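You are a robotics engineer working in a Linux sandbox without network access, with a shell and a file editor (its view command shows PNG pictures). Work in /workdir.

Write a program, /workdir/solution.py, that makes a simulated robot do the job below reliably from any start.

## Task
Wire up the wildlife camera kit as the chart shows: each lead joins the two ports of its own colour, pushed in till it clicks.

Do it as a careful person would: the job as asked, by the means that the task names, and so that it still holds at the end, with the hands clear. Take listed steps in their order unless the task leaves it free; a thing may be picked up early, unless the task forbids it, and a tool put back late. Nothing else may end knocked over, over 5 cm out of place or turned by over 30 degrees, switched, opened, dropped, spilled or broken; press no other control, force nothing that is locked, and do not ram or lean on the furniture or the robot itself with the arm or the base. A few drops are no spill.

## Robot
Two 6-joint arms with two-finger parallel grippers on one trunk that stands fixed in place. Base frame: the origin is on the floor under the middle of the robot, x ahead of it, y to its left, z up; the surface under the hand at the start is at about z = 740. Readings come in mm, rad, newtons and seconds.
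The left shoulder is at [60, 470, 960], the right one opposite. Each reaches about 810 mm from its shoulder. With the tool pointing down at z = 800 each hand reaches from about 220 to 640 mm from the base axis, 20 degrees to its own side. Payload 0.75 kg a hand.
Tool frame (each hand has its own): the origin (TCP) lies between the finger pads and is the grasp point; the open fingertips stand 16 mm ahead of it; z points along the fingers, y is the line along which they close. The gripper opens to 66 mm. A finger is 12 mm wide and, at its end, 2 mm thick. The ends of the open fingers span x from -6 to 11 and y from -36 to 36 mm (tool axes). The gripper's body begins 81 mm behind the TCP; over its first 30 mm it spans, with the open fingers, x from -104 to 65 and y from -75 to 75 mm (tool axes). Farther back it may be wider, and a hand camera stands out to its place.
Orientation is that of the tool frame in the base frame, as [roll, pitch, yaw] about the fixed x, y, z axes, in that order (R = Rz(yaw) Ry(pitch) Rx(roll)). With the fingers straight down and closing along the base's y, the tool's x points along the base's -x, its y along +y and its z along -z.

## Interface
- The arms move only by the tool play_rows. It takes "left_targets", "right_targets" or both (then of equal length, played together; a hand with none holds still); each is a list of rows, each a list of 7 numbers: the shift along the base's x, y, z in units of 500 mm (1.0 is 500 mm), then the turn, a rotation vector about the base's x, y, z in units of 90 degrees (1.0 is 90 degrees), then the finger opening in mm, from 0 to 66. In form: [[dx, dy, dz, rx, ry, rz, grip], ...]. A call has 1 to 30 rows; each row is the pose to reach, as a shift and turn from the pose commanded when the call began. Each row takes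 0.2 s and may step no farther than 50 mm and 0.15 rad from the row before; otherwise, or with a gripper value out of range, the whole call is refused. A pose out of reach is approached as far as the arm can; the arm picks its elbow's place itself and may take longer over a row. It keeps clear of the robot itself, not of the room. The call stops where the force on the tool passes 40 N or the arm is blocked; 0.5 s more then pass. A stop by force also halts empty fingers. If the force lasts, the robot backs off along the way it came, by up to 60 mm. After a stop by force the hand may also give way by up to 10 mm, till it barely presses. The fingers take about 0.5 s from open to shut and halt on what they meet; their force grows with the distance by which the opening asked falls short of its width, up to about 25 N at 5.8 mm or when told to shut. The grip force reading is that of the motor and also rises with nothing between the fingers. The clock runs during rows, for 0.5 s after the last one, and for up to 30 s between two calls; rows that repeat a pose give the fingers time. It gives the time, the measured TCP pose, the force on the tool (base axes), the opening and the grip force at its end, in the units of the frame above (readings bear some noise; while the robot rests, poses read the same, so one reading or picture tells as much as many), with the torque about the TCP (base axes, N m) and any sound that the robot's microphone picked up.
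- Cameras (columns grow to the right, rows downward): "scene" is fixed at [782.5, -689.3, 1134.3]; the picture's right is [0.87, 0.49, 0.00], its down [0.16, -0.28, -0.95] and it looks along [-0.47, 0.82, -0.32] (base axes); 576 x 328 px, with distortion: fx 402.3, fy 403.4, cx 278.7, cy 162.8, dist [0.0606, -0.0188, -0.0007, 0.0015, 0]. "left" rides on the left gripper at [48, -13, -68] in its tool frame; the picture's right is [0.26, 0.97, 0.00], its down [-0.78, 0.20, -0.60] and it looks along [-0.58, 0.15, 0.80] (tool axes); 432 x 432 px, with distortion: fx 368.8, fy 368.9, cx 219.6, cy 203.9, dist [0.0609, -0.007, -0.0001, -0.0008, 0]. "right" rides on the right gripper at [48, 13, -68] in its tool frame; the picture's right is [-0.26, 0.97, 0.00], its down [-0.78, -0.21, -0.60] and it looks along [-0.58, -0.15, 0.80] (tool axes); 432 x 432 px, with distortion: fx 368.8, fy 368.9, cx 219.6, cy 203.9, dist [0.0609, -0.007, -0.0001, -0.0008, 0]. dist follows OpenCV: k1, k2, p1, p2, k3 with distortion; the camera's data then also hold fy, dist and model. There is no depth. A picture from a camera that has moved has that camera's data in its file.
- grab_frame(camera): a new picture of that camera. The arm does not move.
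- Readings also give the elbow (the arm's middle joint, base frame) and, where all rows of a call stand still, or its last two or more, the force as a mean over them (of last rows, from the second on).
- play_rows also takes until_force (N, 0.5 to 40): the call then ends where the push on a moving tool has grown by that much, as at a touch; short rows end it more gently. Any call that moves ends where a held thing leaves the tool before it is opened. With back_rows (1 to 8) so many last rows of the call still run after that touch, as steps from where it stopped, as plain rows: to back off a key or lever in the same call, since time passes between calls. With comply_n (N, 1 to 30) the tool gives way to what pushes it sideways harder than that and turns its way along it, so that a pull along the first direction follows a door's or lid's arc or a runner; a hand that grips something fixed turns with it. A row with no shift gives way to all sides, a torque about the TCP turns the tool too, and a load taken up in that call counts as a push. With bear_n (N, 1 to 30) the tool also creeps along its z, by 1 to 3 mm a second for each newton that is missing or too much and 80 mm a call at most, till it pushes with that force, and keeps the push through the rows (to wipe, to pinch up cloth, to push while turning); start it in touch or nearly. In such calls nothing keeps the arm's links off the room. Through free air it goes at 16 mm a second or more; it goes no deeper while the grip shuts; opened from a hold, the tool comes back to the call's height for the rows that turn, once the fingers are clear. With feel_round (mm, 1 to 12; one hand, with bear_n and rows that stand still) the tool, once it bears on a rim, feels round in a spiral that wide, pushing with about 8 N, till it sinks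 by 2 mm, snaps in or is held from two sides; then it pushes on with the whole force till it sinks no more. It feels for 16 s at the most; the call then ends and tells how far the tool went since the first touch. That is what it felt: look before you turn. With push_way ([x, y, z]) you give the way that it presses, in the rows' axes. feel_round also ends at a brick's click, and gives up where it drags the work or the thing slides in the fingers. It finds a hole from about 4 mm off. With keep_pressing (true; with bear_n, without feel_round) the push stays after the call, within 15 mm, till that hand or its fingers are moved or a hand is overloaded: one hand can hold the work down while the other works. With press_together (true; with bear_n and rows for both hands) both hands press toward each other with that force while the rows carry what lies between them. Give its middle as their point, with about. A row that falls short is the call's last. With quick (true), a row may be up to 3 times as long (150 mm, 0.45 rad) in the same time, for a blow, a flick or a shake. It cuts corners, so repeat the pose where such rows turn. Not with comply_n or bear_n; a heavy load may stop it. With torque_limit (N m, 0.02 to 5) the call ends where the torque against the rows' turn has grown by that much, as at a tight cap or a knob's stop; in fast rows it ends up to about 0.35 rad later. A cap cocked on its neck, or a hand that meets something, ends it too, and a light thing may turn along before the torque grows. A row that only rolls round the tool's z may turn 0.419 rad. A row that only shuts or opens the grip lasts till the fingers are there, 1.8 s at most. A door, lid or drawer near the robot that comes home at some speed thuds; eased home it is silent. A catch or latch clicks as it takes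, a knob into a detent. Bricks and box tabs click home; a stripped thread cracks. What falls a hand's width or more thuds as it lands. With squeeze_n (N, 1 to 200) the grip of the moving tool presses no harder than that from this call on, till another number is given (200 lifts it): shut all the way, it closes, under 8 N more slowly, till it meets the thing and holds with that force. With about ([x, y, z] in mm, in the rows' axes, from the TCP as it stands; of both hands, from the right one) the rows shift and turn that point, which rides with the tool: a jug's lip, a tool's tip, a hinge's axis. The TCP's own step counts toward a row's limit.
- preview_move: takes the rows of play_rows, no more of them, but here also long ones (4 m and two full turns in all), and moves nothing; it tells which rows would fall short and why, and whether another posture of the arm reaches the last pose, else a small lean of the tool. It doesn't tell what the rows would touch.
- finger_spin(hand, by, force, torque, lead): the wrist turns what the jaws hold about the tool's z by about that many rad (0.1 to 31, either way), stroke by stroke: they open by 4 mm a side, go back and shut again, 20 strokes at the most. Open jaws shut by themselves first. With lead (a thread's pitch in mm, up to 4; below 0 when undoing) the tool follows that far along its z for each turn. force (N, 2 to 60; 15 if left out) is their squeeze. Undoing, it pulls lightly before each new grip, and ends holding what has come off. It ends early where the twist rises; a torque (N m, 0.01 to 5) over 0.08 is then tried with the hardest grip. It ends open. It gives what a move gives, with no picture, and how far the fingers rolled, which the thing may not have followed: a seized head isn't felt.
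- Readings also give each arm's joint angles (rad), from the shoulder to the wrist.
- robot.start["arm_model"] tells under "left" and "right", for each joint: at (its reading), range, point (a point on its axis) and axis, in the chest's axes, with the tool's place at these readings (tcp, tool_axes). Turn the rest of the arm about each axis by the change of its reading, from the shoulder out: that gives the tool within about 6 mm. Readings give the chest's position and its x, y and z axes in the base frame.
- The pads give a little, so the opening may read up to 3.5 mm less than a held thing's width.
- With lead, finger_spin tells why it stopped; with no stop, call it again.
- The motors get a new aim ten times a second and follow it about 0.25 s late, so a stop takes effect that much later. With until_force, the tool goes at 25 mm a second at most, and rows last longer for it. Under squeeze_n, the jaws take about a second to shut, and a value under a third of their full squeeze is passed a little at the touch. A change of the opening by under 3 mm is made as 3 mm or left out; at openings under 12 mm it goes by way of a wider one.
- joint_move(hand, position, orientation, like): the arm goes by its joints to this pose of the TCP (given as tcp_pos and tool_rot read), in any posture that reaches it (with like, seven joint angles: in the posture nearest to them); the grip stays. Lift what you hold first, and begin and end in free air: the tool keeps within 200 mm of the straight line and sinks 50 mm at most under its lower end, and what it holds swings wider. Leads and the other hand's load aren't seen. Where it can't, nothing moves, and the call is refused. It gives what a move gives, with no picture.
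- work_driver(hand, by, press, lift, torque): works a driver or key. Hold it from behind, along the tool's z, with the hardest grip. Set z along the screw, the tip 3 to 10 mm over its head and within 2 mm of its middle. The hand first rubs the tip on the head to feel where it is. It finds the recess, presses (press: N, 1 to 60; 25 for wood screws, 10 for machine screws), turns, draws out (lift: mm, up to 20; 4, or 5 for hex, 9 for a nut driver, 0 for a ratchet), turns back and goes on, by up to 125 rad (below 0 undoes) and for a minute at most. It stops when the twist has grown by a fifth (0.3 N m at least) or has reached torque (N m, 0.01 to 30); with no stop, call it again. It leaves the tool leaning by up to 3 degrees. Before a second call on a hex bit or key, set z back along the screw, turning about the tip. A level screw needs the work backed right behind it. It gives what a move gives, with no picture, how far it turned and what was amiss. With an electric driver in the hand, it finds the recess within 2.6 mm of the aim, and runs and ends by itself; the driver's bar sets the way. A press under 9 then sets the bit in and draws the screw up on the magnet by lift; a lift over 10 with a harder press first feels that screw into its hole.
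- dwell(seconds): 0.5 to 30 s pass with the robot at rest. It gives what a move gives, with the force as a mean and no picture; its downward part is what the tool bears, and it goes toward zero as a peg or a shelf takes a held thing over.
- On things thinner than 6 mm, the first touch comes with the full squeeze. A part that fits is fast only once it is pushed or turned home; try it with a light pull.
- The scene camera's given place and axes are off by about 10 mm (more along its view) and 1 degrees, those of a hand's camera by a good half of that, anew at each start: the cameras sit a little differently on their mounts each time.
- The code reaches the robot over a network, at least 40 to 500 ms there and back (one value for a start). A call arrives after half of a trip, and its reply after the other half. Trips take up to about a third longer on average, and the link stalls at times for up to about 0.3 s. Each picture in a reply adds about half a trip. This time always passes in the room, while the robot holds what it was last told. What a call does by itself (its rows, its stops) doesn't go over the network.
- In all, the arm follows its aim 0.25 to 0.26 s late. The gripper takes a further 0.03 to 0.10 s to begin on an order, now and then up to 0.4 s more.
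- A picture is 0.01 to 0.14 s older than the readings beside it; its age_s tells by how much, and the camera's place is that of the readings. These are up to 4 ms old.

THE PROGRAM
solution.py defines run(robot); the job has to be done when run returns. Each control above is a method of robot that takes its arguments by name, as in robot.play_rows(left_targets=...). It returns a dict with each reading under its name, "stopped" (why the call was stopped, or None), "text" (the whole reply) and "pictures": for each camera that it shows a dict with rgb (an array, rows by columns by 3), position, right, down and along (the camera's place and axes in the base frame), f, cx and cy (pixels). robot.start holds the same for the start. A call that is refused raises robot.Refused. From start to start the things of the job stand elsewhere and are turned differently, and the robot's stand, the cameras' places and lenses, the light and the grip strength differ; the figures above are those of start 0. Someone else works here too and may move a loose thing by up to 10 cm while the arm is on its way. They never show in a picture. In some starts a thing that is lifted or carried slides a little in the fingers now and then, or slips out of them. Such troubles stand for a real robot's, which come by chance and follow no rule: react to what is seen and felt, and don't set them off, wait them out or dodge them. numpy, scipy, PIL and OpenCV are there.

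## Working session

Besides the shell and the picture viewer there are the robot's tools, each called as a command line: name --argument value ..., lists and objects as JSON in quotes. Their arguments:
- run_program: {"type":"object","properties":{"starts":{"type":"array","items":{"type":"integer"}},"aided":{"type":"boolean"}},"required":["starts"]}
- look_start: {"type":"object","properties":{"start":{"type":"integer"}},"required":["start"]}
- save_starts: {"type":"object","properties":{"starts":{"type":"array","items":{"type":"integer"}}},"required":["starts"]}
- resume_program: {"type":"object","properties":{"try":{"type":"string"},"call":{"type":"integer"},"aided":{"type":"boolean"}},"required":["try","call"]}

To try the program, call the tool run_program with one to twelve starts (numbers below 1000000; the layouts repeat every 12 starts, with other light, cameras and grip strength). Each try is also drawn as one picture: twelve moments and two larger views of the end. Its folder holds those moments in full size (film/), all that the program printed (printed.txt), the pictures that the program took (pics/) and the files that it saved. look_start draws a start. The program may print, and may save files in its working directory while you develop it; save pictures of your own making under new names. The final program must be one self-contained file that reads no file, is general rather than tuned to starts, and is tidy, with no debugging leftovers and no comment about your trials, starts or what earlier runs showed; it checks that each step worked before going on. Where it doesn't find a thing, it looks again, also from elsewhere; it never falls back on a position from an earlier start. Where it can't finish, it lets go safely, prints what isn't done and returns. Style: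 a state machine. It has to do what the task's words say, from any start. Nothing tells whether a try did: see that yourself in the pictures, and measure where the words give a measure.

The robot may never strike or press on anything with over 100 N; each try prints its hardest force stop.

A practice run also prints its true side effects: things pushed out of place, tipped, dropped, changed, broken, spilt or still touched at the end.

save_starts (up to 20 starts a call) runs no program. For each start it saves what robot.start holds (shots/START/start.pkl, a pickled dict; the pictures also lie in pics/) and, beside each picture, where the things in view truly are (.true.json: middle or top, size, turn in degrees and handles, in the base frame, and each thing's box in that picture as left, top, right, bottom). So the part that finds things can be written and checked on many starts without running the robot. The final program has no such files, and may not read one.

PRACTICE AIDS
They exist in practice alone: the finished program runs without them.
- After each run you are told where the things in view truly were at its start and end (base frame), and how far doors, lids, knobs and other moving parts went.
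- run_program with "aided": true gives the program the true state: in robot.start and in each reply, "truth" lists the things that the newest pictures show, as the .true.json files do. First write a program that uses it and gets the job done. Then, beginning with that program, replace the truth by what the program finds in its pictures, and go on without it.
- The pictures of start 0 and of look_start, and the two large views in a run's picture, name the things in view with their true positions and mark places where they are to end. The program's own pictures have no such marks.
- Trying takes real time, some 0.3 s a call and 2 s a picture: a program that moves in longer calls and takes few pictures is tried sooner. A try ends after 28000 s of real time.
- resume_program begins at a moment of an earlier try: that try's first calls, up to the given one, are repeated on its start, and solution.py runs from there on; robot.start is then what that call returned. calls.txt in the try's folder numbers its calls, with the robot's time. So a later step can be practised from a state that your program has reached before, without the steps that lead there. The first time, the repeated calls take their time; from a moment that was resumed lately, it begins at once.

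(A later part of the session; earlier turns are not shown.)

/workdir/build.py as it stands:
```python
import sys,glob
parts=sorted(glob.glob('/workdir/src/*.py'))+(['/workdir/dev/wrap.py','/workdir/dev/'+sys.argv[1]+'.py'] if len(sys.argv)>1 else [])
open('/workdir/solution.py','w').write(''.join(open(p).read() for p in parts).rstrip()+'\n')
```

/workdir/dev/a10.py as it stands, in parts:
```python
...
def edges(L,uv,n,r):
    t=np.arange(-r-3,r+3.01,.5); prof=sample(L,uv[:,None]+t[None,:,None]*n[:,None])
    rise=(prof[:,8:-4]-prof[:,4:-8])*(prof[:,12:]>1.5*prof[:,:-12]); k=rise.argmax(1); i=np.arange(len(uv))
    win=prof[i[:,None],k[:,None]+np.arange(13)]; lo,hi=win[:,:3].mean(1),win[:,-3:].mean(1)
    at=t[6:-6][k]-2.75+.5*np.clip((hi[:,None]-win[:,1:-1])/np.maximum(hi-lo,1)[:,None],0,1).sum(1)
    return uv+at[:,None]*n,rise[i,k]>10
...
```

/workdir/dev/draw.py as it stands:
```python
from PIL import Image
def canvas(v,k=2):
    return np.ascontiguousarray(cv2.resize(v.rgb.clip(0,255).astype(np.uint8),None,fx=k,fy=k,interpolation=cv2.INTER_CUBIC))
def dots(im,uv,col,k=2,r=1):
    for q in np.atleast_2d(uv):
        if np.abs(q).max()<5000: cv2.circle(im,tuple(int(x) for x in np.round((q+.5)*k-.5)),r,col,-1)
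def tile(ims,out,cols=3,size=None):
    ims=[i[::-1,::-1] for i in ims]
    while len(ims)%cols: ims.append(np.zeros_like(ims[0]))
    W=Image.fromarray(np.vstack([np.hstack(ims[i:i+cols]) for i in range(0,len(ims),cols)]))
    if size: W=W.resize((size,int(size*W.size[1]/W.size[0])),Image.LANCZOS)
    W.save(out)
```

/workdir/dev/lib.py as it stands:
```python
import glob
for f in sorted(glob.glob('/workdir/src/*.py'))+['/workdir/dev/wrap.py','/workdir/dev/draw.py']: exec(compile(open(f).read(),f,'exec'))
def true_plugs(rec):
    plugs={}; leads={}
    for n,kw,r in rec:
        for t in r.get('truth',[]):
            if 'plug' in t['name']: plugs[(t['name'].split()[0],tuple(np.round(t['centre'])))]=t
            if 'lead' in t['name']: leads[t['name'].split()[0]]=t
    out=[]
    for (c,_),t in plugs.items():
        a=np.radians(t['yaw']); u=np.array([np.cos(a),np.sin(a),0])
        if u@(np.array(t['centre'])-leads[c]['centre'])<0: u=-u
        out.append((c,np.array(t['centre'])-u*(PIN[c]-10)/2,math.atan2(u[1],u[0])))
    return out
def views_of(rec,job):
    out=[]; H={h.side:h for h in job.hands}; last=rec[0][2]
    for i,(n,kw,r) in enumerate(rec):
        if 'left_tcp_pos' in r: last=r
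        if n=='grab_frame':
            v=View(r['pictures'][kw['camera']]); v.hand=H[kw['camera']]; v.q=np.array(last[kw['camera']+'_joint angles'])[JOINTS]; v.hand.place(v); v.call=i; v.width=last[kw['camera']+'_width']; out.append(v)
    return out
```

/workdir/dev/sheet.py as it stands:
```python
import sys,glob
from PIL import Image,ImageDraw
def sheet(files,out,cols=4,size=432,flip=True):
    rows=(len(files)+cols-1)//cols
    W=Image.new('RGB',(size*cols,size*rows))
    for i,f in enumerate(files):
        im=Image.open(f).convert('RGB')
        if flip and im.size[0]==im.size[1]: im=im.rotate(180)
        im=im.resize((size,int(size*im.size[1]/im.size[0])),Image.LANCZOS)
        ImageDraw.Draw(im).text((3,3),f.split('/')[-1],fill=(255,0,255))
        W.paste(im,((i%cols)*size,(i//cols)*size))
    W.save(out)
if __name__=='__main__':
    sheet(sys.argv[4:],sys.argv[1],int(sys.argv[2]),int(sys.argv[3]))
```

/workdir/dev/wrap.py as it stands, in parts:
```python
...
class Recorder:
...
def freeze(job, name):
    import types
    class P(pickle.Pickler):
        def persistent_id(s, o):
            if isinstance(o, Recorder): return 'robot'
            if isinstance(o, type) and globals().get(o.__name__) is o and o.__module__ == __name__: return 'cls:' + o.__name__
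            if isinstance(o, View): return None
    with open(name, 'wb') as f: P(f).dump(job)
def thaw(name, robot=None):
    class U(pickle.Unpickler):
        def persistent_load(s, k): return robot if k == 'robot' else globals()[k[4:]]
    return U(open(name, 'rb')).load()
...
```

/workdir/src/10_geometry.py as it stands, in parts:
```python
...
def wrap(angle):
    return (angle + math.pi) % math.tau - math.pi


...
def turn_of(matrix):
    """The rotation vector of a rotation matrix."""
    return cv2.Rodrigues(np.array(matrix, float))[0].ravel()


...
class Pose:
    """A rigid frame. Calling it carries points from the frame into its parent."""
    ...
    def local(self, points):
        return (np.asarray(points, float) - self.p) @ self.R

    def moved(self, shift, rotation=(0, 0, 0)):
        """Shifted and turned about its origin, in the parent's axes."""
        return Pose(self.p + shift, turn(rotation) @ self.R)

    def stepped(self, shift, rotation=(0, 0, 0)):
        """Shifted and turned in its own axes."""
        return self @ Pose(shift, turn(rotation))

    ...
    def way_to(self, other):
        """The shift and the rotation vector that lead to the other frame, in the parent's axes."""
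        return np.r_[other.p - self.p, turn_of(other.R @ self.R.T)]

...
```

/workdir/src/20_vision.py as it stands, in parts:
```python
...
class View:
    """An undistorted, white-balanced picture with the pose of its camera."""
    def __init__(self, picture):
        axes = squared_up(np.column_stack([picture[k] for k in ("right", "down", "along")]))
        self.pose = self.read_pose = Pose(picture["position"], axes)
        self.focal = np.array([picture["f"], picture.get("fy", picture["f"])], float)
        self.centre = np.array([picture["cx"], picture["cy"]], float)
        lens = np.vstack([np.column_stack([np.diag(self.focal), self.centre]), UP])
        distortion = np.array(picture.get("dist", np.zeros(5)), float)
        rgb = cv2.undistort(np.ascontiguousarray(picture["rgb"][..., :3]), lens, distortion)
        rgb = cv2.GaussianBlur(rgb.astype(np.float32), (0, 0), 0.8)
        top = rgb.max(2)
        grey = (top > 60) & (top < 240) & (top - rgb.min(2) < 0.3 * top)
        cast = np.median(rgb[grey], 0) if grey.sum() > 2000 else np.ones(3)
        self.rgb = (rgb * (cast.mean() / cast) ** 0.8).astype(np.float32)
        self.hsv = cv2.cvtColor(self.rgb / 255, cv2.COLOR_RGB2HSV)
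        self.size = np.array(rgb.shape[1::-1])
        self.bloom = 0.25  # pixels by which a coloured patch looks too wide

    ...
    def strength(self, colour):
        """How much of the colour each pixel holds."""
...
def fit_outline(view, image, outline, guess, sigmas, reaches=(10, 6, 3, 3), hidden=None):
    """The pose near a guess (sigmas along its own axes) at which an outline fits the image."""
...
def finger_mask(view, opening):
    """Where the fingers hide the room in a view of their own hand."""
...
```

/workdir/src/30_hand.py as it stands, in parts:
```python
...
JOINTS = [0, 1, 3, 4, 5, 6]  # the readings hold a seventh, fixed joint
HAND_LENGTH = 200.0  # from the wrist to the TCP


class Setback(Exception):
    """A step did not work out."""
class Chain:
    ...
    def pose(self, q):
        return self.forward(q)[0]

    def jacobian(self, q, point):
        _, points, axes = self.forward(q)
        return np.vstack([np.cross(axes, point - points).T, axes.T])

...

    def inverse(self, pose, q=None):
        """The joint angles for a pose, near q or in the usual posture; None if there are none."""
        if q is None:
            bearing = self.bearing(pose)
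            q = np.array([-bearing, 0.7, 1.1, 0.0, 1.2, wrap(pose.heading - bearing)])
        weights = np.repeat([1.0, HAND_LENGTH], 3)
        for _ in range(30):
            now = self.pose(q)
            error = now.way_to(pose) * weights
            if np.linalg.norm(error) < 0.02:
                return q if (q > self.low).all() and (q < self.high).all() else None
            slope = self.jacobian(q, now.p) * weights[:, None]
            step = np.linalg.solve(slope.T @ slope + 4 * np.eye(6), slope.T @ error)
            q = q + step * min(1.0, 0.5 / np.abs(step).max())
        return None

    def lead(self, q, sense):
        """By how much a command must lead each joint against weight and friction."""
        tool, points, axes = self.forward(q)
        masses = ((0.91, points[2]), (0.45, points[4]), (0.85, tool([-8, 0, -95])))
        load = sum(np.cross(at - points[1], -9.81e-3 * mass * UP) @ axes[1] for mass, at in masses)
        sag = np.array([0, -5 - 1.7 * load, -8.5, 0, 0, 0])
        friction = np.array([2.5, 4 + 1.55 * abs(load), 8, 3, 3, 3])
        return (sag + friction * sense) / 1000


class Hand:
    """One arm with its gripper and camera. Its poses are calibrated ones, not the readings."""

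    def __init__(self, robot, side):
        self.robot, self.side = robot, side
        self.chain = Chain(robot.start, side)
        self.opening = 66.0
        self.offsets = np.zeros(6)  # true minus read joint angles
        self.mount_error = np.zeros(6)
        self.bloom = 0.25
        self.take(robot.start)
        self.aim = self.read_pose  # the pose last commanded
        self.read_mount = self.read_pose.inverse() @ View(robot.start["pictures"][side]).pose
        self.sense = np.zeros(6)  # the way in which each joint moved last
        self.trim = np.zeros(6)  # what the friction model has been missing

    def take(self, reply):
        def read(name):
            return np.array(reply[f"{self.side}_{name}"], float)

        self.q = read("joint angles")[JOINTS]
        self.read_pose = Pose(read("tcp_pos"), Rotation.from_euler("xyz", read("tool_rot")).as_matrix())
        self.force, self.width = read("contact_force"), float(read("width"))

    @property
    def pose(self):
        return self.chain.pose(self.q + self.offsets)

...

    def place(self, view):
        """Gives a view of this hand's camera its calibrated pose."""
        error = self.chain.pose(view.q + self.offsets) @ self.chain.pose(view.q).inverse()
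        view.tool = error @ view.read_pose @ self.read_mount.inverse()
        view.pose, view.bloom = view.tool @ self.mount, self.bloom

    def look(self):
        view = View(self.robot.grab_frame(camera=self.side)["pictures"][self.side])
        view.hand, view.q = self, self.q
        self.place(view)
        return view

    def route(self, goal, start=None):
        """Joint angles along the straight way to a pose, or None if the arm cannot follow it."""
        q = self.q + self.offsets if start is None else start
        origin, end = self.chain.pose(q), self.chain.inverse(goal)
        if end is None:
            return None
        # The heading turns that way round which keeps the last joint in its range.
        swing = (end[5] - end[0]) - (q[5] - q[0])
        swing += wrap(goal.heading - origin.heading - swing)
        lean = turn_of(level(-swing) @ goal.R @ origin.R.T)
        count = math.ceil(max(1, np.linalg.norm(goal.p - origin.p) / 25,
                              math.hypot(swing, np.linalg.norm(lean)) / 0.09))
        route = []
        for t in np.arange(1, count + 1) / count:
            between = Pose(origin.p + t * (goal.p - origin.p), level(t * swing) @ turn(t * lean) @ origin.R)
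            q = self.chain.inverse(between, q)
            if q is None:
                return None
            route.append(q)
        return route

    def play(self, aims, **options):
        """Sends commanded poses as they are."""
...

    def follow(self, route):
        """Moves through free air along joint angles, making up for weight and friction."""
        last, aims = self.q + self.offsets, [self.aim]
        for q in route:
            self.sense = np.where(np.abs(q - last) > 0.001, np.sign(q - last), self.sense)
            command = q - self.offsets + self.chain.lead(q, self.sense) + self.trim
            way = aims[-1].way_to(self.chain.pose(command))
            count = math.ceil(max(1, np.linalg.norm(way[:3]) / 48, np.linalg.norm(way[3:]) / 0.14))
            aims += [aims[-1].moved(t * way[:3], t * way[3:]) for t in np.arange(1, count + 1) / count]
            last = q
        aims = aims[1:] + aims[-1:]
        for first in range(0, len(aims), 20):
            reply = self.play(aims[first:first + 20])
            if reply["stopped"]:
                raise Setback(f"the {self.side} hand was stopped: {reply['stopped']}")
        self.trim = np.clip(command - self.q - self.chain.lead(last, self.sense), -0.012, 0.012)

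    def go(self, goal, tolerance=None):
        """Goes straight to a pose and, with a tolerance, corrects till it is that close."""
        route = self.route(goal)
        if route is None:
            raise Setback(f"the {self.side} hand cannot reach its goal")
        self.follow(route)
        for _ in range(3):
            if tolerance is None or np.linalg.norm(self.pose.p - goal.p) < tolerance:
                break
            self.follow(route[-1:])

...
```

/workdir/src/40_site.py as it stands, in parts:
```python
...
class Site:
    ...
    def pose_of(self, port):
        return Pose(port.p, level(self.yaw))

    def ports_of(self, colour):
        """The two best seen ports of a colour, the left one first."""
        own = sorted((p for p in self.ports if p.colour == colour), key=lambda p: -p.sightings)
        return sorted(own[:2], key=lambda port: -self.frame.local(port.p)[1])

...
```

```bash
cd /workdir && cat > dev/a24.py <<'E'
exec(open('dev/lib.py').read())
job=thaw('runs/014_start5/job.pkl'); L=job.hands[0]; log=pickle.load(open('runs/016_start5/log.pkl','rb')); a0=Pose(*log[0][1:3]); r0=Pose(*log[0][4:6]); q0=log[0][3]
A=[];B=[]
for t,ap,aR,q,rp,rR,f,m,s in log:
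    a=Pose(ap,aR); r=Pose(rp,rR); qc=L.chain.inverse(a,q); tau=L.chain.jacobian(q,r.p).T@np.r_[f/1000,m]
    w=r0.way_to(r); print('%-6s'%t,ap-a0.p,'->',w[:3],(w[3:]*1e3).round().astype(int),'qc-q',((qc-q)*1e3).round().astype(int),'F',f.round().astype(int),'tau',(tau*10).round().astype(int)) if t!='ramp2' else 0
    A.append(qc-q);B.append(tau)
A=np.array(A);B=np.array(B)
for j in range(6):
    k=np.polyfit(A[:,j],B[:,j],1); print(j+1,k, 'res mrad %.1f'%(np.std(A[:,j]-(B[:,j]-k[1])/k[0])*1e3),'corr %.2f'%np.corrcoef(A[:,j],B[:,j])[0,1])
E
python3 dev/a24.py
```

```text
still  [0. 0. 0.] -> [0. 0. 0.] [0 0 0] qc-q [  1 -27 -18  -1   0   2] F [ 1  0 -3] tau [-1 16  8  1  1  0]
still  [0. 0. 0.] -> [ 0.1 -0.2  0.2] [-2 -2  0] qc-q [  1 -27 -18  -1   0   2] F [ 0  0 -3] tau [-3 14  9  1  2  0]
still  [0. 0. 0.] -> [ 0.2 -0.4  0.5] [-2 -2  0] qc-q [  1 -27 -16  -1   0   2] F [ 0  1 -3] tau [-4 18 12  1  3  0]
still  [0. 0. 0.] -> [ 0.4 -0.7  0.6] [-3 -2  0] qc-q [  1 -27 -16  -1   0   2] F [ 0  0 -3] tau [-2 17 10  1  2  0]
still  [0. 0. 0.] -> [ 0.5 -0.8  0.9] [-3 -3  0] qc-q [  1 -27 -16  -1   0   2] F [ 0  0 -3] tau [ 1 13  7  2  1  0]
still  [0. 0. 0.] -> [ 1.1 -1.1  1.7] [-5 -3 -2] qc-q [  1 -25 -15  -1   0   2] F [ 1  0 -3] tau [-3 16  7  1  1  1]
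ramp1  [0. 0. 0.] -> [ 1.2 -1.2  2. ] [-5 -5 -2] qc-q [  1 -25 -15  -1   0   2] F [ 1 -1 -3] tau [-2 15  5  1  0  0]
ramp1  [0. 1. 0.] -> [ 1.3 -1.4  2.2] [-5 -5 -2] qc-q [  0 -27 -12  -1  -2   1] F [ 0  0 -3] tau [-1 15  7  1  1  0]
ramp1  [0. 2. 0.] -> [ 1.1 -1.8  2.4] [-6 -5 -2] qc-q [ -2 -29  -8  -2  -4   1] F [ 2 -2 -2] tau [-1  9 -1  0 -2  1]
ramp1  [0. 3. 0.] -> [ 1.4 -2.3  2.6] [-8 -7 -1] qc-q [ -3 -29  -4  -2  -3   0] F [ 5 -5 -4] tau [  0   8 -16  -1 -10   1]
ramp1  [0. 4. 0.] -> [ 1.8 -1.8  2.6] [-9 -7 -1] qc-q [ -3 -31   0  -2  -5  -1] F [ 4 -6 -3] tau [  8   6 -17   1 -12   1]
ramp1  [0. 5. 0.] -> [ 0.8 -0.1  1.2] [-6 -5 -2] qc-q [ -4 -33  -4  -3  -3  -1] F [ 6 -7 -4] tau [  4   9 -20   0 -13   1]
ramp1  [0. 6. 0.] -> [1.8 0.8 1.1] [-8 -6  1] qc-q [ -2 -35  -1  -1  -4  -2] F [ 5 -6 -4] tau [  3   9 -17   0 -12   1]
ramp1  [0. 7. 0.] -> [1.7 1.8 1.5] [-8 -6  1] qc-q [ -2 -34  -1  -2  -4  -1] F [ 5 -7 -5] tau [  6  11 -17   1 -12   1]
ramp1  [0. 8. 0.] -> [1.9 2.5 1.4] [-8 -6  1] qc-q [ -3 -36   1  -2  -4  -1] F [ 6 -7 -4] tau [  6   3 -24   0 -15   1]
ramp1  [0. 7. 0.] -> [1.9 2.6 1.5] [-8 -6  1] qc-q [ -2 -34  -3  -2  -2  -1] F [ 2 -5 -4] tau [ 7 10 -9  1 -8  0]
ramp1  [0. 6. 0.] -> [1.9 2.6 1.7] [-8 -6  1] qc-q [  0 -30  -7  -1   0   0] F [ 4 -3 -4] tau [-4 13 -5  0 -6  1]
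ramp1  [0. 5. 0.] -> [2.  2.6 1.9] [-8 -6  1] qc-q [  1 -28 -11  -1   2   1] F [ 1  0 -4] tau [-3 16  8  0 -1  0]
ramp1  [0. 4. 0.] -> [1.7 2.4 2. ] [-6 -6  2] qc-q [  2 -26 -14   0   2   1] F [ 1  0 -3] tau [-3 15  8  1  0  0]
ramp1  [0. 3. 0.] -> [2.8 0.8 3.4] [-9 -9  1] qc-q [  4 -24 -12   0   2   2] F [-3  3 -2] tau [ 1 15 19  2  6  0]
ramp1  [0. 2. 0.] -> [ 2.5 -1.2  5.2] [ -9 -11  -1] qc-q [  2 -22 -11   0  -1   3] F [-2  3 -1] tau [-5 10 15  0  6  0]
ramp1  [0. 1. 0.] -> [ 2.6 -1.5  5.5] [-11 -11  -2] qc-q [  4 -20 -13   1   1   3] F [-2  3 -1] tau [-4 12 17  1  6  0]
ramp1  [0. 0. 0.] -> [ 2.3 -2.1  5.4] [-11 -11  -2] qc-q [  3 -18 -16   1   3   2] F [-2  4 -1] tau [-6  9 15  1  6  0]
ramp1  [ 0. -1.  0.] -> [ 3.1 -3.   6.6] [-13 -12  -1] qc-q [  3 -16 -15   1   3   2] F [-2  5 -1] tau [-9 11 19  0  9  0]
ramp1  [ 0. -2.  0.] -> [ 3.1 -4.6  7.8] [-13 -14  -1] qc-q [  2 -14 -16   2   0   3] F [-3  4 -1] tau [-5 12 21  0  9 -1]
ramp1  [ 0. -3.  0.] -> [ 3.6 -5.6  9.2] [-14 -16  -1] qc-q [  3 -12 -14   2   1   4] F [-4  5  0] tau [-2 10 22  1  9 -1]
ramp1  [ 0. -4.  0.] -> [ 3.7 -5.8  9.4] [-14 -16  -1] qc-q [  5 -10 -18   2   3   4] F [-2  5 -1] tau [-10   9  18  -1   8   0]
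ramp1  [ 0. -5.  0.] -> [ 3.2 -7.6 10.1] [-17 -18  -3] qc-q [  3  -8 -19   3   4   3] F [-3  4  1] tau [-2  0 15  0  8 -1]
ramp1  [ 0. -6.  0.] -> [ 4.2 -8.6 11.6] [-19 -19  -1] qc-q [  5  -6 -17   3   4   3] F [-4  5  2] tau [-2 -1 16  0  9 -1]
ramp1  [ 0. -7.  0.] -> [ 4.4 -9.6 12.4] [-19 -19  -1] qc-q [  4  -4 -17   2   3   4] F [-5  6  1] tau [-2  6 25  1 12  0]
ramp1  [ 0. -8.  0.] -> [  3.4 -10.6  11.8] [-19 -19  -1] qc-q [  3  -4 -19   2   3   4] F [-4  6  1] tau [-6  3 22  0 12 -1]
ramp1  [ 0. -4.  0.] -> [  3.5 -10.8  11.8] [-19 -19  -1] qc-q [ -2 -12  -4   0  -3   1] F [ 1 -2  1] tau [  3  -6 -10   0  -3   0]
ramp1  [0. 0. 0.] -> [ 2.8 -6.4  7.9] [-17 -14   0] qc-q [ -2 -20  -2  -1  -4  -1] F [ 4 -4  0] tau [ -1  -5 -19  -2  -9   0]
away   [-10.   5.  10.] -> [-5.2  1.  12.6] [-11 -10  -2] qc-q [  4 -32  -2   0   4   5] F [ 5 -6 -4] tau [  4  10 -16  -1 -14   0]
back   [0. 0. 0.] -> [ 1.3 -5.4 12.3] [-19 -19  -3] qc-q [ -4  -4 -16   3   0  -3] F [-5  5  1] tau [ 0  4 21  2 11  0]
away   [-10.   5.  10.] -> [-5.9  0.3 11.7] [-11  -9   0] qc-q [  2 -33  -2   0   4   2] F [ 5 -6 -5] tau [  4   9 -19   0 -15   1]
back   [0. 0. 0.] -> [ 0.3 -6.3 11.7] [-21 -18  -2] qc-q [ -8  -6 -16   3   0  -7] F [-4  6  1] tau [-5  6 23  1 13  0]
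away   [-10.   5.  10.] -> [-6.5 -0.6 11.2] [-11  -8   1] qc-q [ -1 -37   0   0   2  -2] F [ 5 -6 -4] tau [  3   5 -21   0 -15   0]
back   [0. 0. 0.] -> [ 0.9 -5.5 11.9] [-19 -18  -1] qc-q [ -6  -6 -16   3   0  -7] F [-4  5  1] tau [-4  4 21  1 12  0]
away   [-10.   5.  10.] -> [-6.5  0.8 11.3] [-10  -9   0] qc-q [  1 -33  -2   0   2   0] F [ 5 -6 -4] tau [  4   5 -21   0 -15   1]
back   [0. 0. 0.] -> [ 1.7 -5.4 12.6] [-21 -19  -4] qc-q [ -4  -4 -16   3   0  -1] F [-5  5  1] tau [-1  6 24  2 12  0]
away   [-10.   5.  10.] -> [-5.5  0.2 12.3] [-11  -9   0] qc-q [  2 -33   0   0   2   4] F [ 6 -6 -5] tau [ -1  11 -18  -1 -14   0]
back   [0. 0. 0.] -> [ 0.5 -3.4 12. ] [-16 -16   0] qc-q [ -2   0 -22   3  -2  -3] F [-4  5  2] tau [-4  3 22  1 13  0]
side   [ 0. 12.  0.] -> [2.1 5.5 5.8] [-15 -11   1] qc-q [ -4 -26  -2  -1  -4  -4] F [ 4 -5 -1] tau [  5  -2 -18   0  -9   1]
push   [ 2. 12.  0.] -> [3.3 7.1 5.8] [-11 -11  -2] qc-q [ -4 -21  -8   2  -2  -3] F [ 0 -1 -2] tau [ 4 10  5  1  0  0]
push   [ 4. 12.  0.] -> [4.3 7.6 6.2] [-11 -11  -2] qc-q [ -4 -17 -15   3   0  -4] F [-1  1 -1] tau [1 7 6 0 1 0]
push   [ 6. 12.  0.] -> [6.  7.4 7.4] [-14 -12  -3] qc-q [ -5 -14 -16   4   2  -6] F [-3  4  0] tau [-3  8 17  0  8 -1]
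push   [ 8. 12.  0.] -> [7.3 5.7 9.4] [-18 -12  -3] qc-q [ -7 -10 -14   0  -2  -5] F [-5  5  0] tau [-2 12 28  3 13  0]
push   [10. 12.  0.] -> [7.4 5.4 9.6] [-18 -12  -3] qc-q [-10  -7 -20   0   0  -9] F [-8  6  2] tau [ 4  2 28  3 14  0]
push   [12. 12.  0.] -> [7.6 4.6 9.8] [-19 -11  -3] qc-q [-13  -5 -24  -1  -1 -10] F [-9  7  2] tau [ 5  9 38  5 19  0]
push   [14. 12.  0.] -> [7.6 4.  9.7] [-18  -7  -5] qc-q [-16  -4 -27  -3  -1 -11] F [-11   7   2] tau [12  7 38  6 19  0]
push   [16. 12.  0.] -> [7.7 3.6 9.5] [-18  -5  -7] qc-q [-20  -2 -29  -6  -4 -11] F [-11   8   3] tau [11  7 41  6 21  0]
push   [18. 12.  0.] -> [7.9 2.5 8.9] [-17   0  -4] qc-q [-23  -3 -29  -8  -7 -14] F [-14   9   2] tau [18 12 52  9 25  1]
push   [20. 12.  0.] -> [8.  1.1 7.7] [-16   1  -7] qc-q [-28  -5 -29  -9  -7 -15] F [-16   8   3] tau [23 11 53 10 26  0]
push   [22. 12.  0.] -> [7.9 0.4 7.4] [-15   3 -10] qc-q [-31  -5 -32 -11  -7 -14] F [-16   9   3] tau [23 10 54 10 27  0]
push   [18. 12.  0.] -> [7.8 0.2 7.3] [-16   3  -9] qc-q [-25 -12 -17 -17 -11  -3] F [-10   4   4] tau [20 -1 27  9 15  2]
push   [14. 12.  0.] -> [7.7 0.  7.2] [-17   0  -7] qc-q [-20 -20  -4 -15 -13   0] F [-4 -2  2] tau [20 -6  1  6  1  2]
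push   [10. 12.  0.] -> [7.7 1.2 5.1] [-13  -7 -15] qc-q [-15 -27  -1  -5  -5   3] F [ 3 -6 -2] tau [  8   4 -15   2  -9   1]
push   [ 0. 12.  0.] -> [4.4 9.6 2. ] [-6 -5  4] qc-q [  5 -33  -2  -3  -4   5] F [ 6 -6 -3] tau [  2   3 -23  -1 -14   0]
end    [ 0. 12.  0.] -> [4.3 9.7 2.2] [-6 -5  4] qc-q [  5 -31  -2  -3  -4   5] F [ 6 -7 -3] tau [  6   2 -25   0 -15   1]
1 [-70.7  -0. ] res mrad 5.2 corr -0.80
2 [-31.2  -0. ] res mrad 20.7 corr -0.46
3 [-225.6   -2. ] res mrad 2.8 corr -0.94
4 [-47.3   0.1] res mrad 3.6 corr -0.71
5 [-31.6  -0. ] res mrad 32.3 corr -0.11
6 [0.9 0. ] res mrad 57.6 corr 0.08
```

```bash
cd /workdir && cat > dev/a25.py <<'E'
exec(open('dev/lib.py').read())
from scipy.optimize import least_squares
job=thaw('runs/014_start5/job.pkl'); L=job.hands[0]; log=pickle.load(open('runs/016_start5/log.pkl','rb'))
D=[];W=[];J=[]
for t,ap,aR,q,rp,rR,f,m,s in log:
    if t in('away','back'): continue
    q=L.chain.inverse(Pose(rp,rR),q)
    D.append(L.chain.inverse(Pose(ap,aR),q)-q); W.append(np.r_[f,m]); j=L.chain.jacobian(q,rp); j[:3]/=1000; J.append(j)
D=np.array(D);W=np.array(W);J=np.array(J)
np.set_printoptions(precision=2)
def model(p,mode):
    tau=-p[:6]*D+p[6:12]; out=[]
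    for t,j in zip(tau,J):
        if mode==0: out.append(np.linalg.lstsq(j[:3].T,t,rcond=None)[0])
        elif mode==1: out.append(np.linalg.solve(j.T,t)[:3])
        else:
            S=np.r_[1,1,1,[p[12]]*3]; out.append((np.linalg.solve((j*S[:,None])@(j*S[:,None]).T+p[13]**2*np.eye(6),(j*S[:,None])@t)*S)[:3])
    return np.array(out)
K0=np.array([70,240,227,78,60,15])
for mode in (0,1,2):
    r=least_squares(lambda p:np.r_[(model(p,mode)-W[:,:3]).ravel(),(p[:6]/K0-1)*.3,p[6:12]*.1],np.r_[K0,np.zeros(6),.1,.05]); print(mode,r.x,np.sqrt(np.mean(r.fun**2)))
X=np.c_[D,np.ones(len(D))]; M=np.linalg.lstsq(X,W,rcond=None)[0]; print(M.T, (X@M-W).std(0)); print(J[0])
E
python3 dev/a25.py
```

```text
0 [ 70.71  88.38 249.87 144.64 119.84  15.02   1.1   -1.47  -0.72  -5.88  -1.72  -0.     0.1    0.05] 1.3202832393983899
1 [ 80.53 109.24 106.31  -3.07  13.16   2.47   3.9   -3.66  -2.81  -0.82  -3.54  -2.65   0.1    0.05] 1.0832357063607625
2 [ 59.76  46.29  78.94 127.64 103.67  30.99  10.98  -3.51  -1.7    0.21  -9.83 -14.47   0.     0.  ] 2.1185854393998955
[[ 115.26 -168.46  354.65  107.38   45.31   71.73    0.44]
 [   7.62  180.73 -398.15   83.4   -17.42   51.83   -0.64]
 [  24.04  225.81   43.98 -145.33  -21.69  -64.41    3.65]
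 [   3.04   -0.37    4.13    0.06  -23.5     1.45    0.01]
 [   5.     -1.01    3.84  -13.74  -12.47    0.04    0.02]
 [   5.14   -0.62    3.2   -15.97  -10.01   -4.02    0.03]] [1.11 1.17 0.55 0.06 0.05 0.04]
[[-0.35 -0.11 -0.25 -0.1  -0.08 -0.  ]
 [-0.36  0.13  0.29 -0.05  0.18  0.  ]
 [-0.   -0.5  -0.28 -0.03 -0.04 -0.  ]
 [ 0.    0.76  0.76 -0.5   0.86 -0.34]
 [ 0.    0.65  0.65  0.58  0.42  0.05]
 [-1.    0.    0.    0.64  0.29  0.94]]
```

```bash
cd /workdir && python3 - <<'E'
s=open('src/30_hand.py').read()
a=s.index('    def inverse(self, pose, q=None):'); b=s.index('    def lead(self')
s=s[:a]+'''    def solve(self, pose, q):
        """The joint angles near q that come closest to a pose, and by how much they miss it."""
        weights = np.repeat([1.0, HAND_LENGTH], 3)
        for _ in range(30):
            now = self.pose(q)
            error = now.way_to(pose) * weights
            if np.linalg.norm(error) < 0.02:
                break
            slope = self.jacobian(q, now.p) * weights[:, None]
            step = np.linalg.solve(slope.T @ slope + 4 * np.eye(6), slope.T @ error)
            q = q + step * min(1.0, 0.5 / np.abs(step).max())
        return q, np.linalg.norm(error)

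    def inverse(self, pose, q=None):
        """The joint angles for a pose, near q or in the usual posture; None if there are none."""
        if q is None:
            bearing = self.bearing(pose)
            q = np.array([-bearing, 0.7, 1.1, 0.0, 1.2, wrap(pose.heading - bearing)])
        q, miss = self.solve(pose, q)
        return q if miss < 0.1 and (q > self.low).all() and (q < self.high).all() else None

'''+s[b:]
s=s.replace('''        friction = np.array([2.5, 4 + 1.55 * abs(load), 8, 3, 3, 3])''','''        friction = np.array([2.5, 3.5 + 1.4 * abs(load), 7, 2, 2.5, 2.5])''')
s=s.replace('''        return (sag + friction * sense) / 1000
''','''        return (sag + friction * sense) / 1000

    def strain(self, q, point, force):
        """By how much a command must lead each joint for the tool to push at a point."""
        return self.jacobian(q, point)[:3].T @ force / (1000 * JOINT_STIFFNESS)
''')
s=s.replace('''HAND_LENGTH = 200.0  # from the wrist to the TCP
''','''JOINT_STIFFNESS = np.array([72.0, 240.0, 227.0, 78.0, 100.0, 20.0])  # N m per rad
HAND_LENGTH = 200.0  # from the wrist to the TCP
''')
s=s.replace('''        self.q = read("joint angles")[JOINTS]
        self.read_pose = Pose(read("tcp_pos"), Rotation.from_euler("xyz", read("tool_rot")).as_matrix())
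''','''        self.read_pose = Pose(read("tcp_pos"), Rotation.from_euler("xyz", read("tool_rot")).as_matrix())
        self.q = self.chain.solve(self.read_pose, read("joint angles")[JOINTS])[0]
''')
a=s.index('    def place(self'); b=s.index('    def route(self')
s=s[:a]+'''    def place(self, view):
        """Gives a view of this hand's camera its calibrated pose."""
        view.tool = self.chain.pose(view.q + self.offsets)
        view.pose, view.bloom = view.tool @ self.mount, self.bloom

    def look(self):
        view = View(self.robot.grab_frame(camera=self.side)["pictures"][self.side])
        self.read_pose = view.pose @ self.read_mount.inverse()
        self.q = self.chain.solve(self.read_pose, self.q)[0]
        view.hand, view.q = self, self.q
        self.place(view)
        return view

'''+s[b:]
a=s.index('    def follow(self'); b=s.index('    def go(self')
s=s[:a]+'''    def drive(self, route, push=np.zeros(6), **options):
        """Moves along joint angles, making up for weight and friction, with a strain on top."""
        last, aims = self.q + self.offsets, [self.aim]
        for q in route:
            self.sense = np.where(np.abs(q - last) > 0.0012, np.sign(q - last), self.sense)
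            trim = np.where(self.sense > 0, *self.trims)
            self.command = q - self.offsets + self.chain.lead(q, self.sense) + trim + push
            way = aims[-1].way_to(self.chain.pose(self.command))
            count = math.ceil(max(1, np.linalg.norm(way[:3]) / 48, np.linalg.norm(way[3:]) / 0.14))
            aims += [aims[-1].moved(t * way[:3], t * way[3:]) for t in np.arange(1, count + 1) / count]
            last = q
        aims = aims[1:] + aims[-1:]
        for first in range(0, len(aims), 25):
            reply = self.play(aims[first:first + 25], **options)
            if reply["stopped"]:
                break
        return reply

    def follow(self, route):
        """Moves through free air and learns by how much each joint trails its command."""
        reply = self.drive(route)
        if reply["stopped"]:
            raise Setback(f"the {self.side} hand was stopped: {reply['stopped']}")
        trail = np.clip(self.command - self.q - self.chain.lead(route[-1], self.sense), -0.01, 0.01)
        self.trims = np.where([self.sense > 0, self.sense < 0], trail, self.trims)

'''+s[b:]
s=s.replace("self.trim = np.zeros(6)  # what the friction model has been missing","self.trims = np.zeros((2, 6))  # what the friction model misses, forward and backward\n        self.command = self.q")
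s=s.replace("        self.trim = np.zeros(6)\n","        self.trims = np.zeros((2, 6))\n")
open('src/30_hand.py','w').write(s)
s=open('src/20_vision.py').read()
s=s.replace('self.pose = self.read_pose = Pose(picture["position"], axes)','self.pose = Pose(picture["position"], axes)')
open('src/20_vision.py','w').write(s)
s=open('dev/lib.py').read()
s=s.replace("v.q=np.array(last[kw['camera']+'_joint angles'])[JOINTS];","v.q=v.hand.chain.solve(v.pose@v.hand.read_mount.inverse(),np.array(last[kw['camera']+'_joint angles'])[JOINTS])[0];")
open('dev/lib.py','w').write(s)
E
cat > dev/e9.py <<'E'
def experiment(robot):
    job = thaw('/workdir/runs/014_start5/job.pkl', robot); L, R = job.hands; site = job.site; L.trims = np.zeros((2, 6))
    port = site.ports_of('red')[0]; P = site.pose_of(port); held = job.held.stepped([-.5, -.1, -2.2])
    tip = lambda: P.local((L.pose @ held)([45, 0, 0]))
    at = lambda d, y=0, z=0: P.stepped([d - 45, y, z]) @ held.inverse()
    def see():
        v = L.look(); r = fit_outline(v, v.strength('red'), ring_outline, P, [2, 3, 3, .001, .02, .02], (10, 5, 3, 3), finger_mask(v, 15))
        return r and (P.local(r.pose.p), len(r.edges.points))
    L.go(at(-18))
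    for d in (-12, -8, -5, -3, -1.5): L.go(at(d)); print(d, tip(), L.force, see())
    for d in (0, 1.5, 3, 5, 8, 12, 16, 20, 24, 26, 28, 30, 32):
        r = L.drive([L.chain.inverse(at(d), L.q)]); print(d, tip(), L.force, see() if d < 10 else '')
        if d - tip()[0] > 5: break
    L.look(); job.held = held; freeze(job, 'job.pkl')
E
python3 build.py e9
```

```text
(no output)
```

resume_program --try "014_start5" --call 93 --aided true

```text
start 5: the program ran to its end; ended at 130 s after 25 calls; force stops 0; side effects: wild red lead a is still touched; picture: runs/017_start5/film.png
truly, at the start (base frame, mm): blue lead middle [260.0, -36.0, 744.0]; blue plug middle [260.0, 121.0, 747.0], turned -93.0 degrees; blue plug middle [260.0, -193.0, 747.0], turned -90.0 degrees; yellow lead middle [305.0, 30.0, 743.0]; yellow plug middle [269.0, 242.0, 747.0], turned -87.0 degrees; yellow plug middle [340.0, -182.0, 747.0], turned -80.0 degrees; red lead middle [377.0, -50.0, 744.0]; red plug middle [377.0, 115.0, 747.0], turned -89.0 degrees; red plug middle [377.0, -215.0, 747.0], turned -94.0 degrees; green lead middle [429.0, -28.0, 743.0]; green plug middle [415.0, 178.0, 747.0], turned -93.0 degrees; green plug middle [443.0, -235.0, 747.0], turned -90.0 degrees
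truly, at the end (base frame, mm): blue lead middle [260.0, -36.0, 744.0]; blue plug middle [260.0, 121.0, 747.0], turned -93.0 degrees; blue plug middle [260.0, -193.0, 747.0], turned -90.0 degrees; yellow lead middle [305.0, 30.0, 743.0]; yellow plug middle [269.0, 242.0, 747.0], turned -86.0 degrees; yellow plug middle [340.0, -182.0, 747.0], turned -80.0 degrees; red lead middle [347.0, 43.0, 754.0]; red plug middle [457.0, 124.0, 777.0], turned 170.0 degrees; red plug middle [342.0, -109.0, 747.0], turned -176.0 degrees; green lead middle [429.0, -28.0, 743.0]; green plug middle [415.0, 178.0, 747.0], turned -93.0 degrees; green plug middle [443.0, -235.0, 747.0], turned -90.0 degrees; wiring chart middle [768.0, -64.0, 873.0], turned -103.0 degrees
-12 [-13.1   0.8  -0.5] [-4.6  5.7  1.7] (array([-1.2, -0.7,  0.5]), 27)
-8 [-8.  -1.2 -0.7] [-5.9  5.7  1.2] (array([-1.6, -0.6,  0.3]), 30)
-5 [-5.3  1.4 -0.7] [-5.2  5.   2. ] (array([-1.2, -0.5,  0.3]), 29)
-3 [-2.9 -1.7  1.4] [-4.5  5.   2. ] (array([-1. , -0.4,  0.1]), 31)
-1.5 [-1.1  1.3 -0.4] [-4.3  5.   2.3] (array([-1.1, -0.4,  0.2]), 28)
0 [ 0.4 -0.3 -0.8] [-5.2  5.3  0.7] (array([-1.2, -0.3,  0.3]), 28)
1.5 [ 1.6 -0.2 -0.9] [-4.6  3.6  0.2] (array([-1.2, -0.3,  0.1]), 28)
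3 [ 2.7 -0.9 -0.3] [-5.   5.   1.3] (array([-0.5, -0.2, -0.2]), 29)
5 [ 5.2  0.2 -1.4] [-5.8  5.7  1.4] (array([-0.9, -0.4,  0. ]), 26)
8 [ 7.7  0.2 -1.3] [-5.   4.4  0.1] (array([-0.7, -0.2,  0.1]), 23)
12 [10.6  0.6 -1.4] [-4.9  4.9  1.8] 
16 [12.7  0.4 -1.5] [-9.7  8.4  2.9] 
20 [13.8  0.4 -1.7] [-13.3   9.9   5.3] 
calls 25 real 23 s cpu 1
```

```bash
cd /workdir && cat > dev/a23.py <<'E'
exec(open('dev/lib.py').read())
import sys
rec=pickle.load(open(f'runs/{sys.argv[2]}/rec.pkl','rb')); job=thaw(f'runs/{sys.argv[1]}/job.pkl'); L=job.hands[0]
aim=L.aim; last=None
for i,(n,kw,r) in enumerate(rec):
    if n=='joint_move' and kw['hand']=='left': aim=Pose(kw['position'],Rotation.from_euler('xyz',kw['orientation']).as_matrix())
    if n=='play_rows' and 'left_targets' in kw:
        w=np.array(kw['left_targets'][-1]); aim=aim.moved(w[:3]*500,w[3:6]*math.pi/2); L.take(r)
        q=L.q; qc=L.chain.solve(aim,q)[0]; qr=np.array(r['left_joint angles'])[JOINTS]
        if last is not None: print(i,len(kw['left_targets']),'dqc',(qc-last[1])*1e3,'dq',(q-last[0])*1e3,'qc-q',(qc-q)*1e3,'qr-q',(qr-q)*1e3)
        last=(q,qc)
E
python3 dev/a23.py 014_start5 017_start5;  python3 dev/sheet.py pics/s.png 4 400 $(ls runs/017_start5/pics/*.png | tail -8)
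```

```text
2 2 dqc [-15.3  38.6 -32.8  10.7  10.2 -22.2] dq [ -9.3   6.7 -15.7   7.5   5.7 -19.6] qc-q [ -1.3  -1.6 -20.1  -4.    4.2   4.4] qr-q [-0.4  0.2 -1.4  0.2  2.  -0.4]
4 2 dqc [ -5.5   8.8 -17.4  -4.7   5.3  -4.5] dq [ -3.2  13.7 -24.1  -2.3  10.4  -4.6] qc-q [ -3.7  -6.5 -13.5  -6.4  -0.9   4.6] qr-q [-1.3  0.5 -0.4  0.5 -0.4 -1.8]
6 2 dqc [-7.4  0.  -3.   6.5 -2.3 -8.4] dq [-8.   0.3 -1.3  3.3 -0.5 -2.8] qc-q [ -3.1  -6.8 -15.3  -3.2  -2.7  -1. ] qr-q [ 1.7  0.2 -1.1 -2.8  0.1  3.1]
8 2 dqc [ -2.7   3.   -8.3   3.    0.2 -11.2] dq [  0.4   2.3 -10.8  -0.9   1.1  -9.7] qc-q [ -6.2  -6.  -12.7   0.7  -3.6  -2.5] qr-q [-0.6 -1.1  1.8  0.1 -1.  -1.3]
10 2 dqc [-5.6  3.3 -2.4  5.7  0.5 -5.8] dq [-7.8  3.1 -1.   6.5 -0.1 -2.3] qc-q [ -3.9  -5.8 -14.2  -0.1  -3.   -6. ] qr-q [-0.8 -0.2  0.8  2.6 -0.9 -0.9]
12 2 dqc [-0.2  2.7 -6.4  0.9  2.2 -7.7] dq [-0.7  5.3 -8.4  1.7  0.8 -7.5] qc-q [ -3.4  -8.4 -12.2  -1.   -1.6  -6.2] qr-q [-0.1 -0.5  0.1  0.9  0.3 -0.5]
14 2 dqc [-2.5  2.5 -5.   1.7  1.5 -4.2] dq [-2.3  1.9 -3.3  1.6  0.7 -6.6] qc-q [ -3.5  -7.7 -13.9  -0.9  -0.8  -3.9] qr-q [ 0.2 -0.4  0.4 -0.6 -0.3  1.1]
16 2 dqc [-2.4  2.6 -5.   1.7  1.5 -4.2] dq [ 0.2  2.3 -6.2 -1.9  4.  -1.2] qc-q [ -6.2  -7.5 -12.8   2.8  -3.3  -6.9] qr-q [ 0.  -0.7  0.6  1.3 -1.4 -0.8]
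18 2 dqc [-3.2  3.4 -6.8  2.2  2.1 -5.6] dq [-6.1  5.2 -6.4  4.8  0.9 -7.8] qc-q [ -3.3  -9.2 -13.1   0.2  -2.1  -4.7] qr-q [ 1.1 -0.8  0.1 -2.5 -0.2  2. ]
20 2 dqc [ -4.8   5.2 -10.2   3.4   3.2  -8.4] dq [ -3.7   4.9 -10.1   2.4   5.3  -7.6] qc-q [ -4.4  -8.9 -13.2   1.2  -4.2  -5.5] qr-q [-0.1 -0.7  0.2  0.1 -0.5 -1.4]
22 2 dqc [ -6.4   7.  -13.8   4.5   4.4 -11.1] dq [-5.1  3.6 -6.   0.7 -0.9 -8.8] qc-q [ -5.7  -5.5 -21.    4.9   1.1  -7.8] qr-q [-1.   0.7 -0.8  1.4  0.4 -2.6]
23 2 dqc [ -6.3   7.1 -14.    4.5   4.5 -11. ] dq [ -3.5   6.7 -15.1   9.6  11.   -3.1] qc-q [ -8.5  -5.1 -20.   -0.2  -5.4 -15.8] qr-q [-0.5 -0.   2.2  0.7 -1.5 -1.5]
24 2 dqc [ -6.2   7.2 -14.2   4.5   4.6 -11. ] dq [-2.3  3.9 -8.8  7.1  7.2 -6.8] qc-q [-12.4  -1.8 -25.4  -2.9  -7.9 -20. ] qr-q [-0.2 -0.9  0.   0.6  0.2  0.2]
```

View /workdir/pics/s.png

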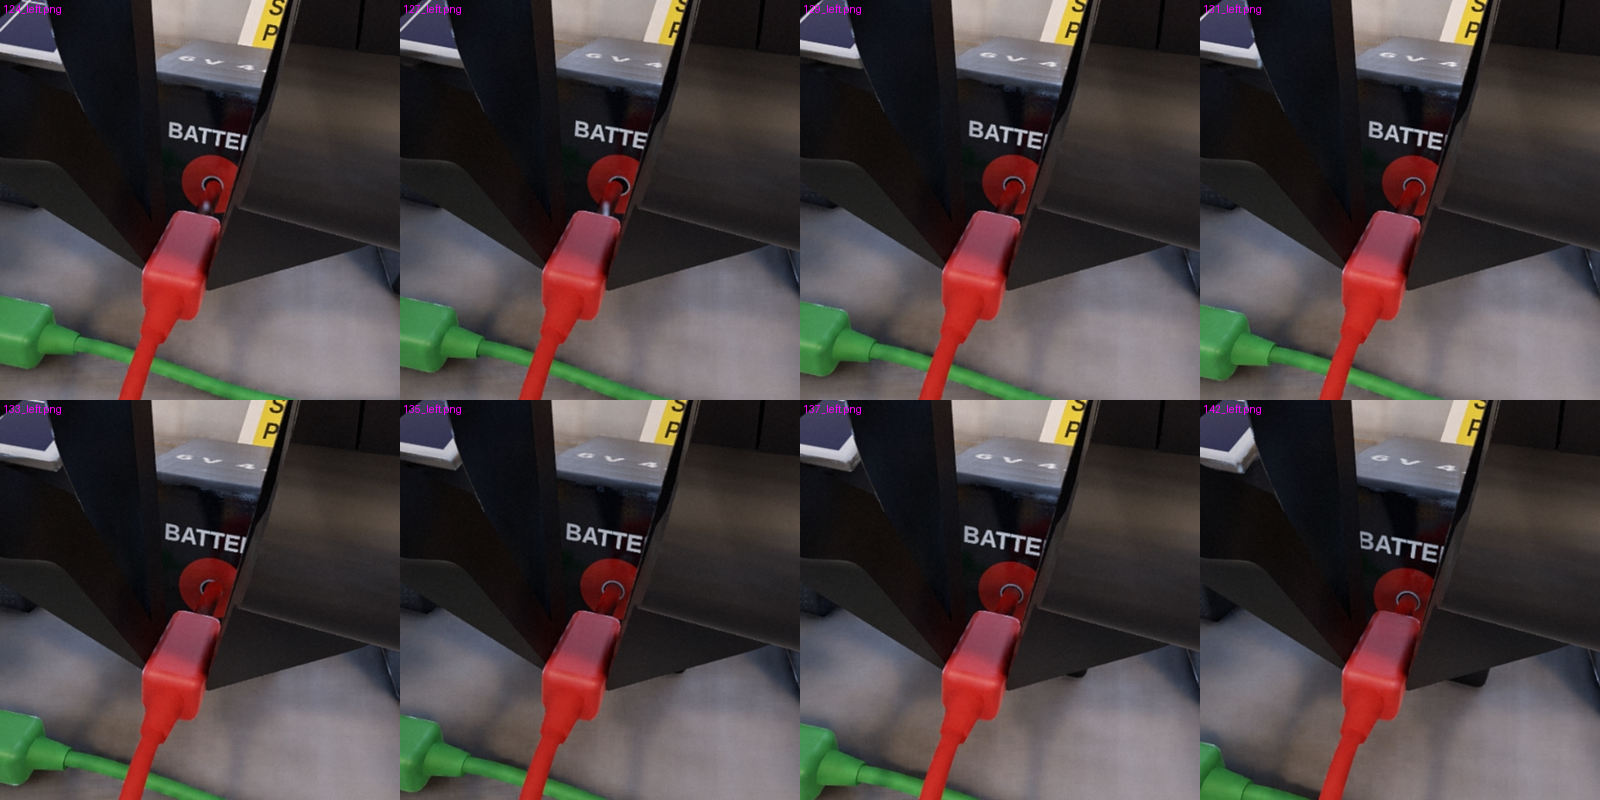

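```bash
cd /workdir && python3 - <<'E'
s=open('src/30_hand.py').read()
s=s.replace("self.trims = np.where([self.sense > 0, self.sense < 0], trail, self.trims)","self.trims += 0.5 * np.array([self.sense > 0, self.sense < 0]) * (trail - self.trims)")
open('src/30_hand.py','w').write(s)
E
cat > dev/e9.py <<'E'
def experiment(robot):
    job = thaw('/workdir/runs/017_start5/job.pkl', robot); L, R = job.hands; site = job.site
    port = site.ports_of('red')[0]; P = site.pose_of(port); held = job.held
    tip = lambda: P.local((L.pose @ held)([45, 0, 0]))
    at = lambda d, y=0, z=0: P.stepped([d - 45, y, z]) @ held.inverse()
    for F in (4, 6, 8, 10, 12, 14, 16, 18, 20, 22, 24, 26):
        q = L.chain.inverse(at(tip()[0] + 1.5, .3, -1), L.q)
        r = L.drive([q], L.chain.strain(q, P.p, F * P.R[:, 0])); print(F, tip(), turn_of(P.R.T @ (L.pose @ held).R) * 57.3, L.force, np.array(r['left_wrist_torque']) * 10)
        if r['stopped'] or 'click' in r['text']: print({k: v for k, v in r.items() if not k.startswith(('left_', 'right_', 'chest', 'text', 'truth', 'pictures'))}); break
    L.look(); freeze(job, 'job.pkl')
E
python3 build.py e9
```

```text
(no output)
```

resume_program --try "017_start5" --call 118 --aided true

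```text
start 5: the program ran to its end; ended at 142 s after 13 calls; force stops 0; side effects: wild red lead a is still touched; picture: runs/018_start5/film.png
truly, at the start (base frame, mm): blue lead middle [260.0, -36.0, 744.0]; blue plug middle [260.0, 121.0, 747.0], turned -93.0 degrees; blue plug middle [260.0, -193.0, 747.0], turned -90.0 degrees; yellow lead middle [305.0, 30.0, 743.0]; yellow plug middle [269.0, 242.0, 747.0], turned -87.0 degrees; yellow plug middle [340.0, -182.0, 747.0], turned -80.0 degrees; red lead middle [377.0, -50.0, 744.0]; red plug middle [377.0, 115.0, 747.0], turned -89.0 degrees; red plug middle [377.0, -215.0, 747.0], turned -94.0 degrees; green lead middle [429.0, -28.0, 743.0]; green plug middle [415.0, 178.0, 747.0], turned -93.0 degrees; green plug middle [443.0, -235.0, 747.0], turned -90.0 degrees
truly, at the end (base frame, mm): blue lead middle [260.0, -36.0, 744.0]; blue plug middle [260.0, 121.0, 747.0], turned -93.0 degrees; blue plug middle [260.0, -193.0, 747.0], turned -90.0 degrees; yellow lead middle [305.0, 30.0, 743.0]; yellow plug middle [269.0, 242.0, 747.0], turned -86.0 degrees; yellow plug middle [340.0, -182.0, 747.0], turned -80.0 degrees; red lead middle [361.0, 45.0, 754.0]; red plug middle [475.0, 125.0, 776.0], turned 174.0 degrees; red plug middle [340.0, -109.0, 747.0], turned 172.0 degrees; green lead middle [429.0, -28.0, 743.0]; green plug middle [415.0, 178.0, 747.0], turned -93.0 degrees; green plug middle [443.0, -235.0, 747.0], turned -90.0 degrees; wiring chart middle [768.0, -64.0, 873.0], turned -103.0 degrees
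4 [14.1  0.6 -1.5] [-0.   0.4  0.5] [-1.7 -4.8 -3.6] [2.4 1.1 1.4]
6 [14.4  1.  -1.2] [0.2 0.3 0.1] [-4.4 -3.1 -5.2] [0.2 3.9 1.2]
8 [16.7  0.7 -1.4] [-0.   0.  -0.2] [-7.6 -0.7  1. ] [0.9 3.4 0.4]
10 [19.6  1.  -1.9] [-0.1 -0.   0.4] [-15.9   5.6   1.8] [-0.1  2.   0.2]
12 [20.   1.1 -2.1] [0.2 0.2 0.3] [-23.5  10.8   4. ] [ 0.  -1.7  0.1]
14 [21.1  1.2 -1.9] [0.3 0.3 0.2] [-21.9   7.6   3.3] [0.6 2.9 1.3]
16 [21.4  1.3 -2. ] [ 0.3  0.3 -0. ] [-27.7  11.6   4. ] [-0.3 -0.9  0.3]
18 [21.5  1.5 -2.1] [0.3 0.3 0.2] [-29.4   9.5   3.1] [-0.6  1.4  0. ]
20 [22.6  1.9 -2.3] [0.3 0.1 0.3] [-27.1   6.    4.4] [1.9 3.8 2.3]
22 [26.5  1.6 -1.9] [ 0.1 -0.2 -0.1] [-27.1   5.7  -1.6] [ 0.8  3.9 -0.7]
24 [30.4  1.9 -1.9] [-0.1 -0.1 -0.2] [-25.3   3.9  -4.5] [0.5 6.  0.5]
  [12 play_rows] heard: snap
26 [32.3  2.1 -2.1] [ 0.2 -0.  -0.4] [-36.5  10.1   0. ] [-0.8  0.7 -1.8]
calls 13 real 18 s cpu 1
```

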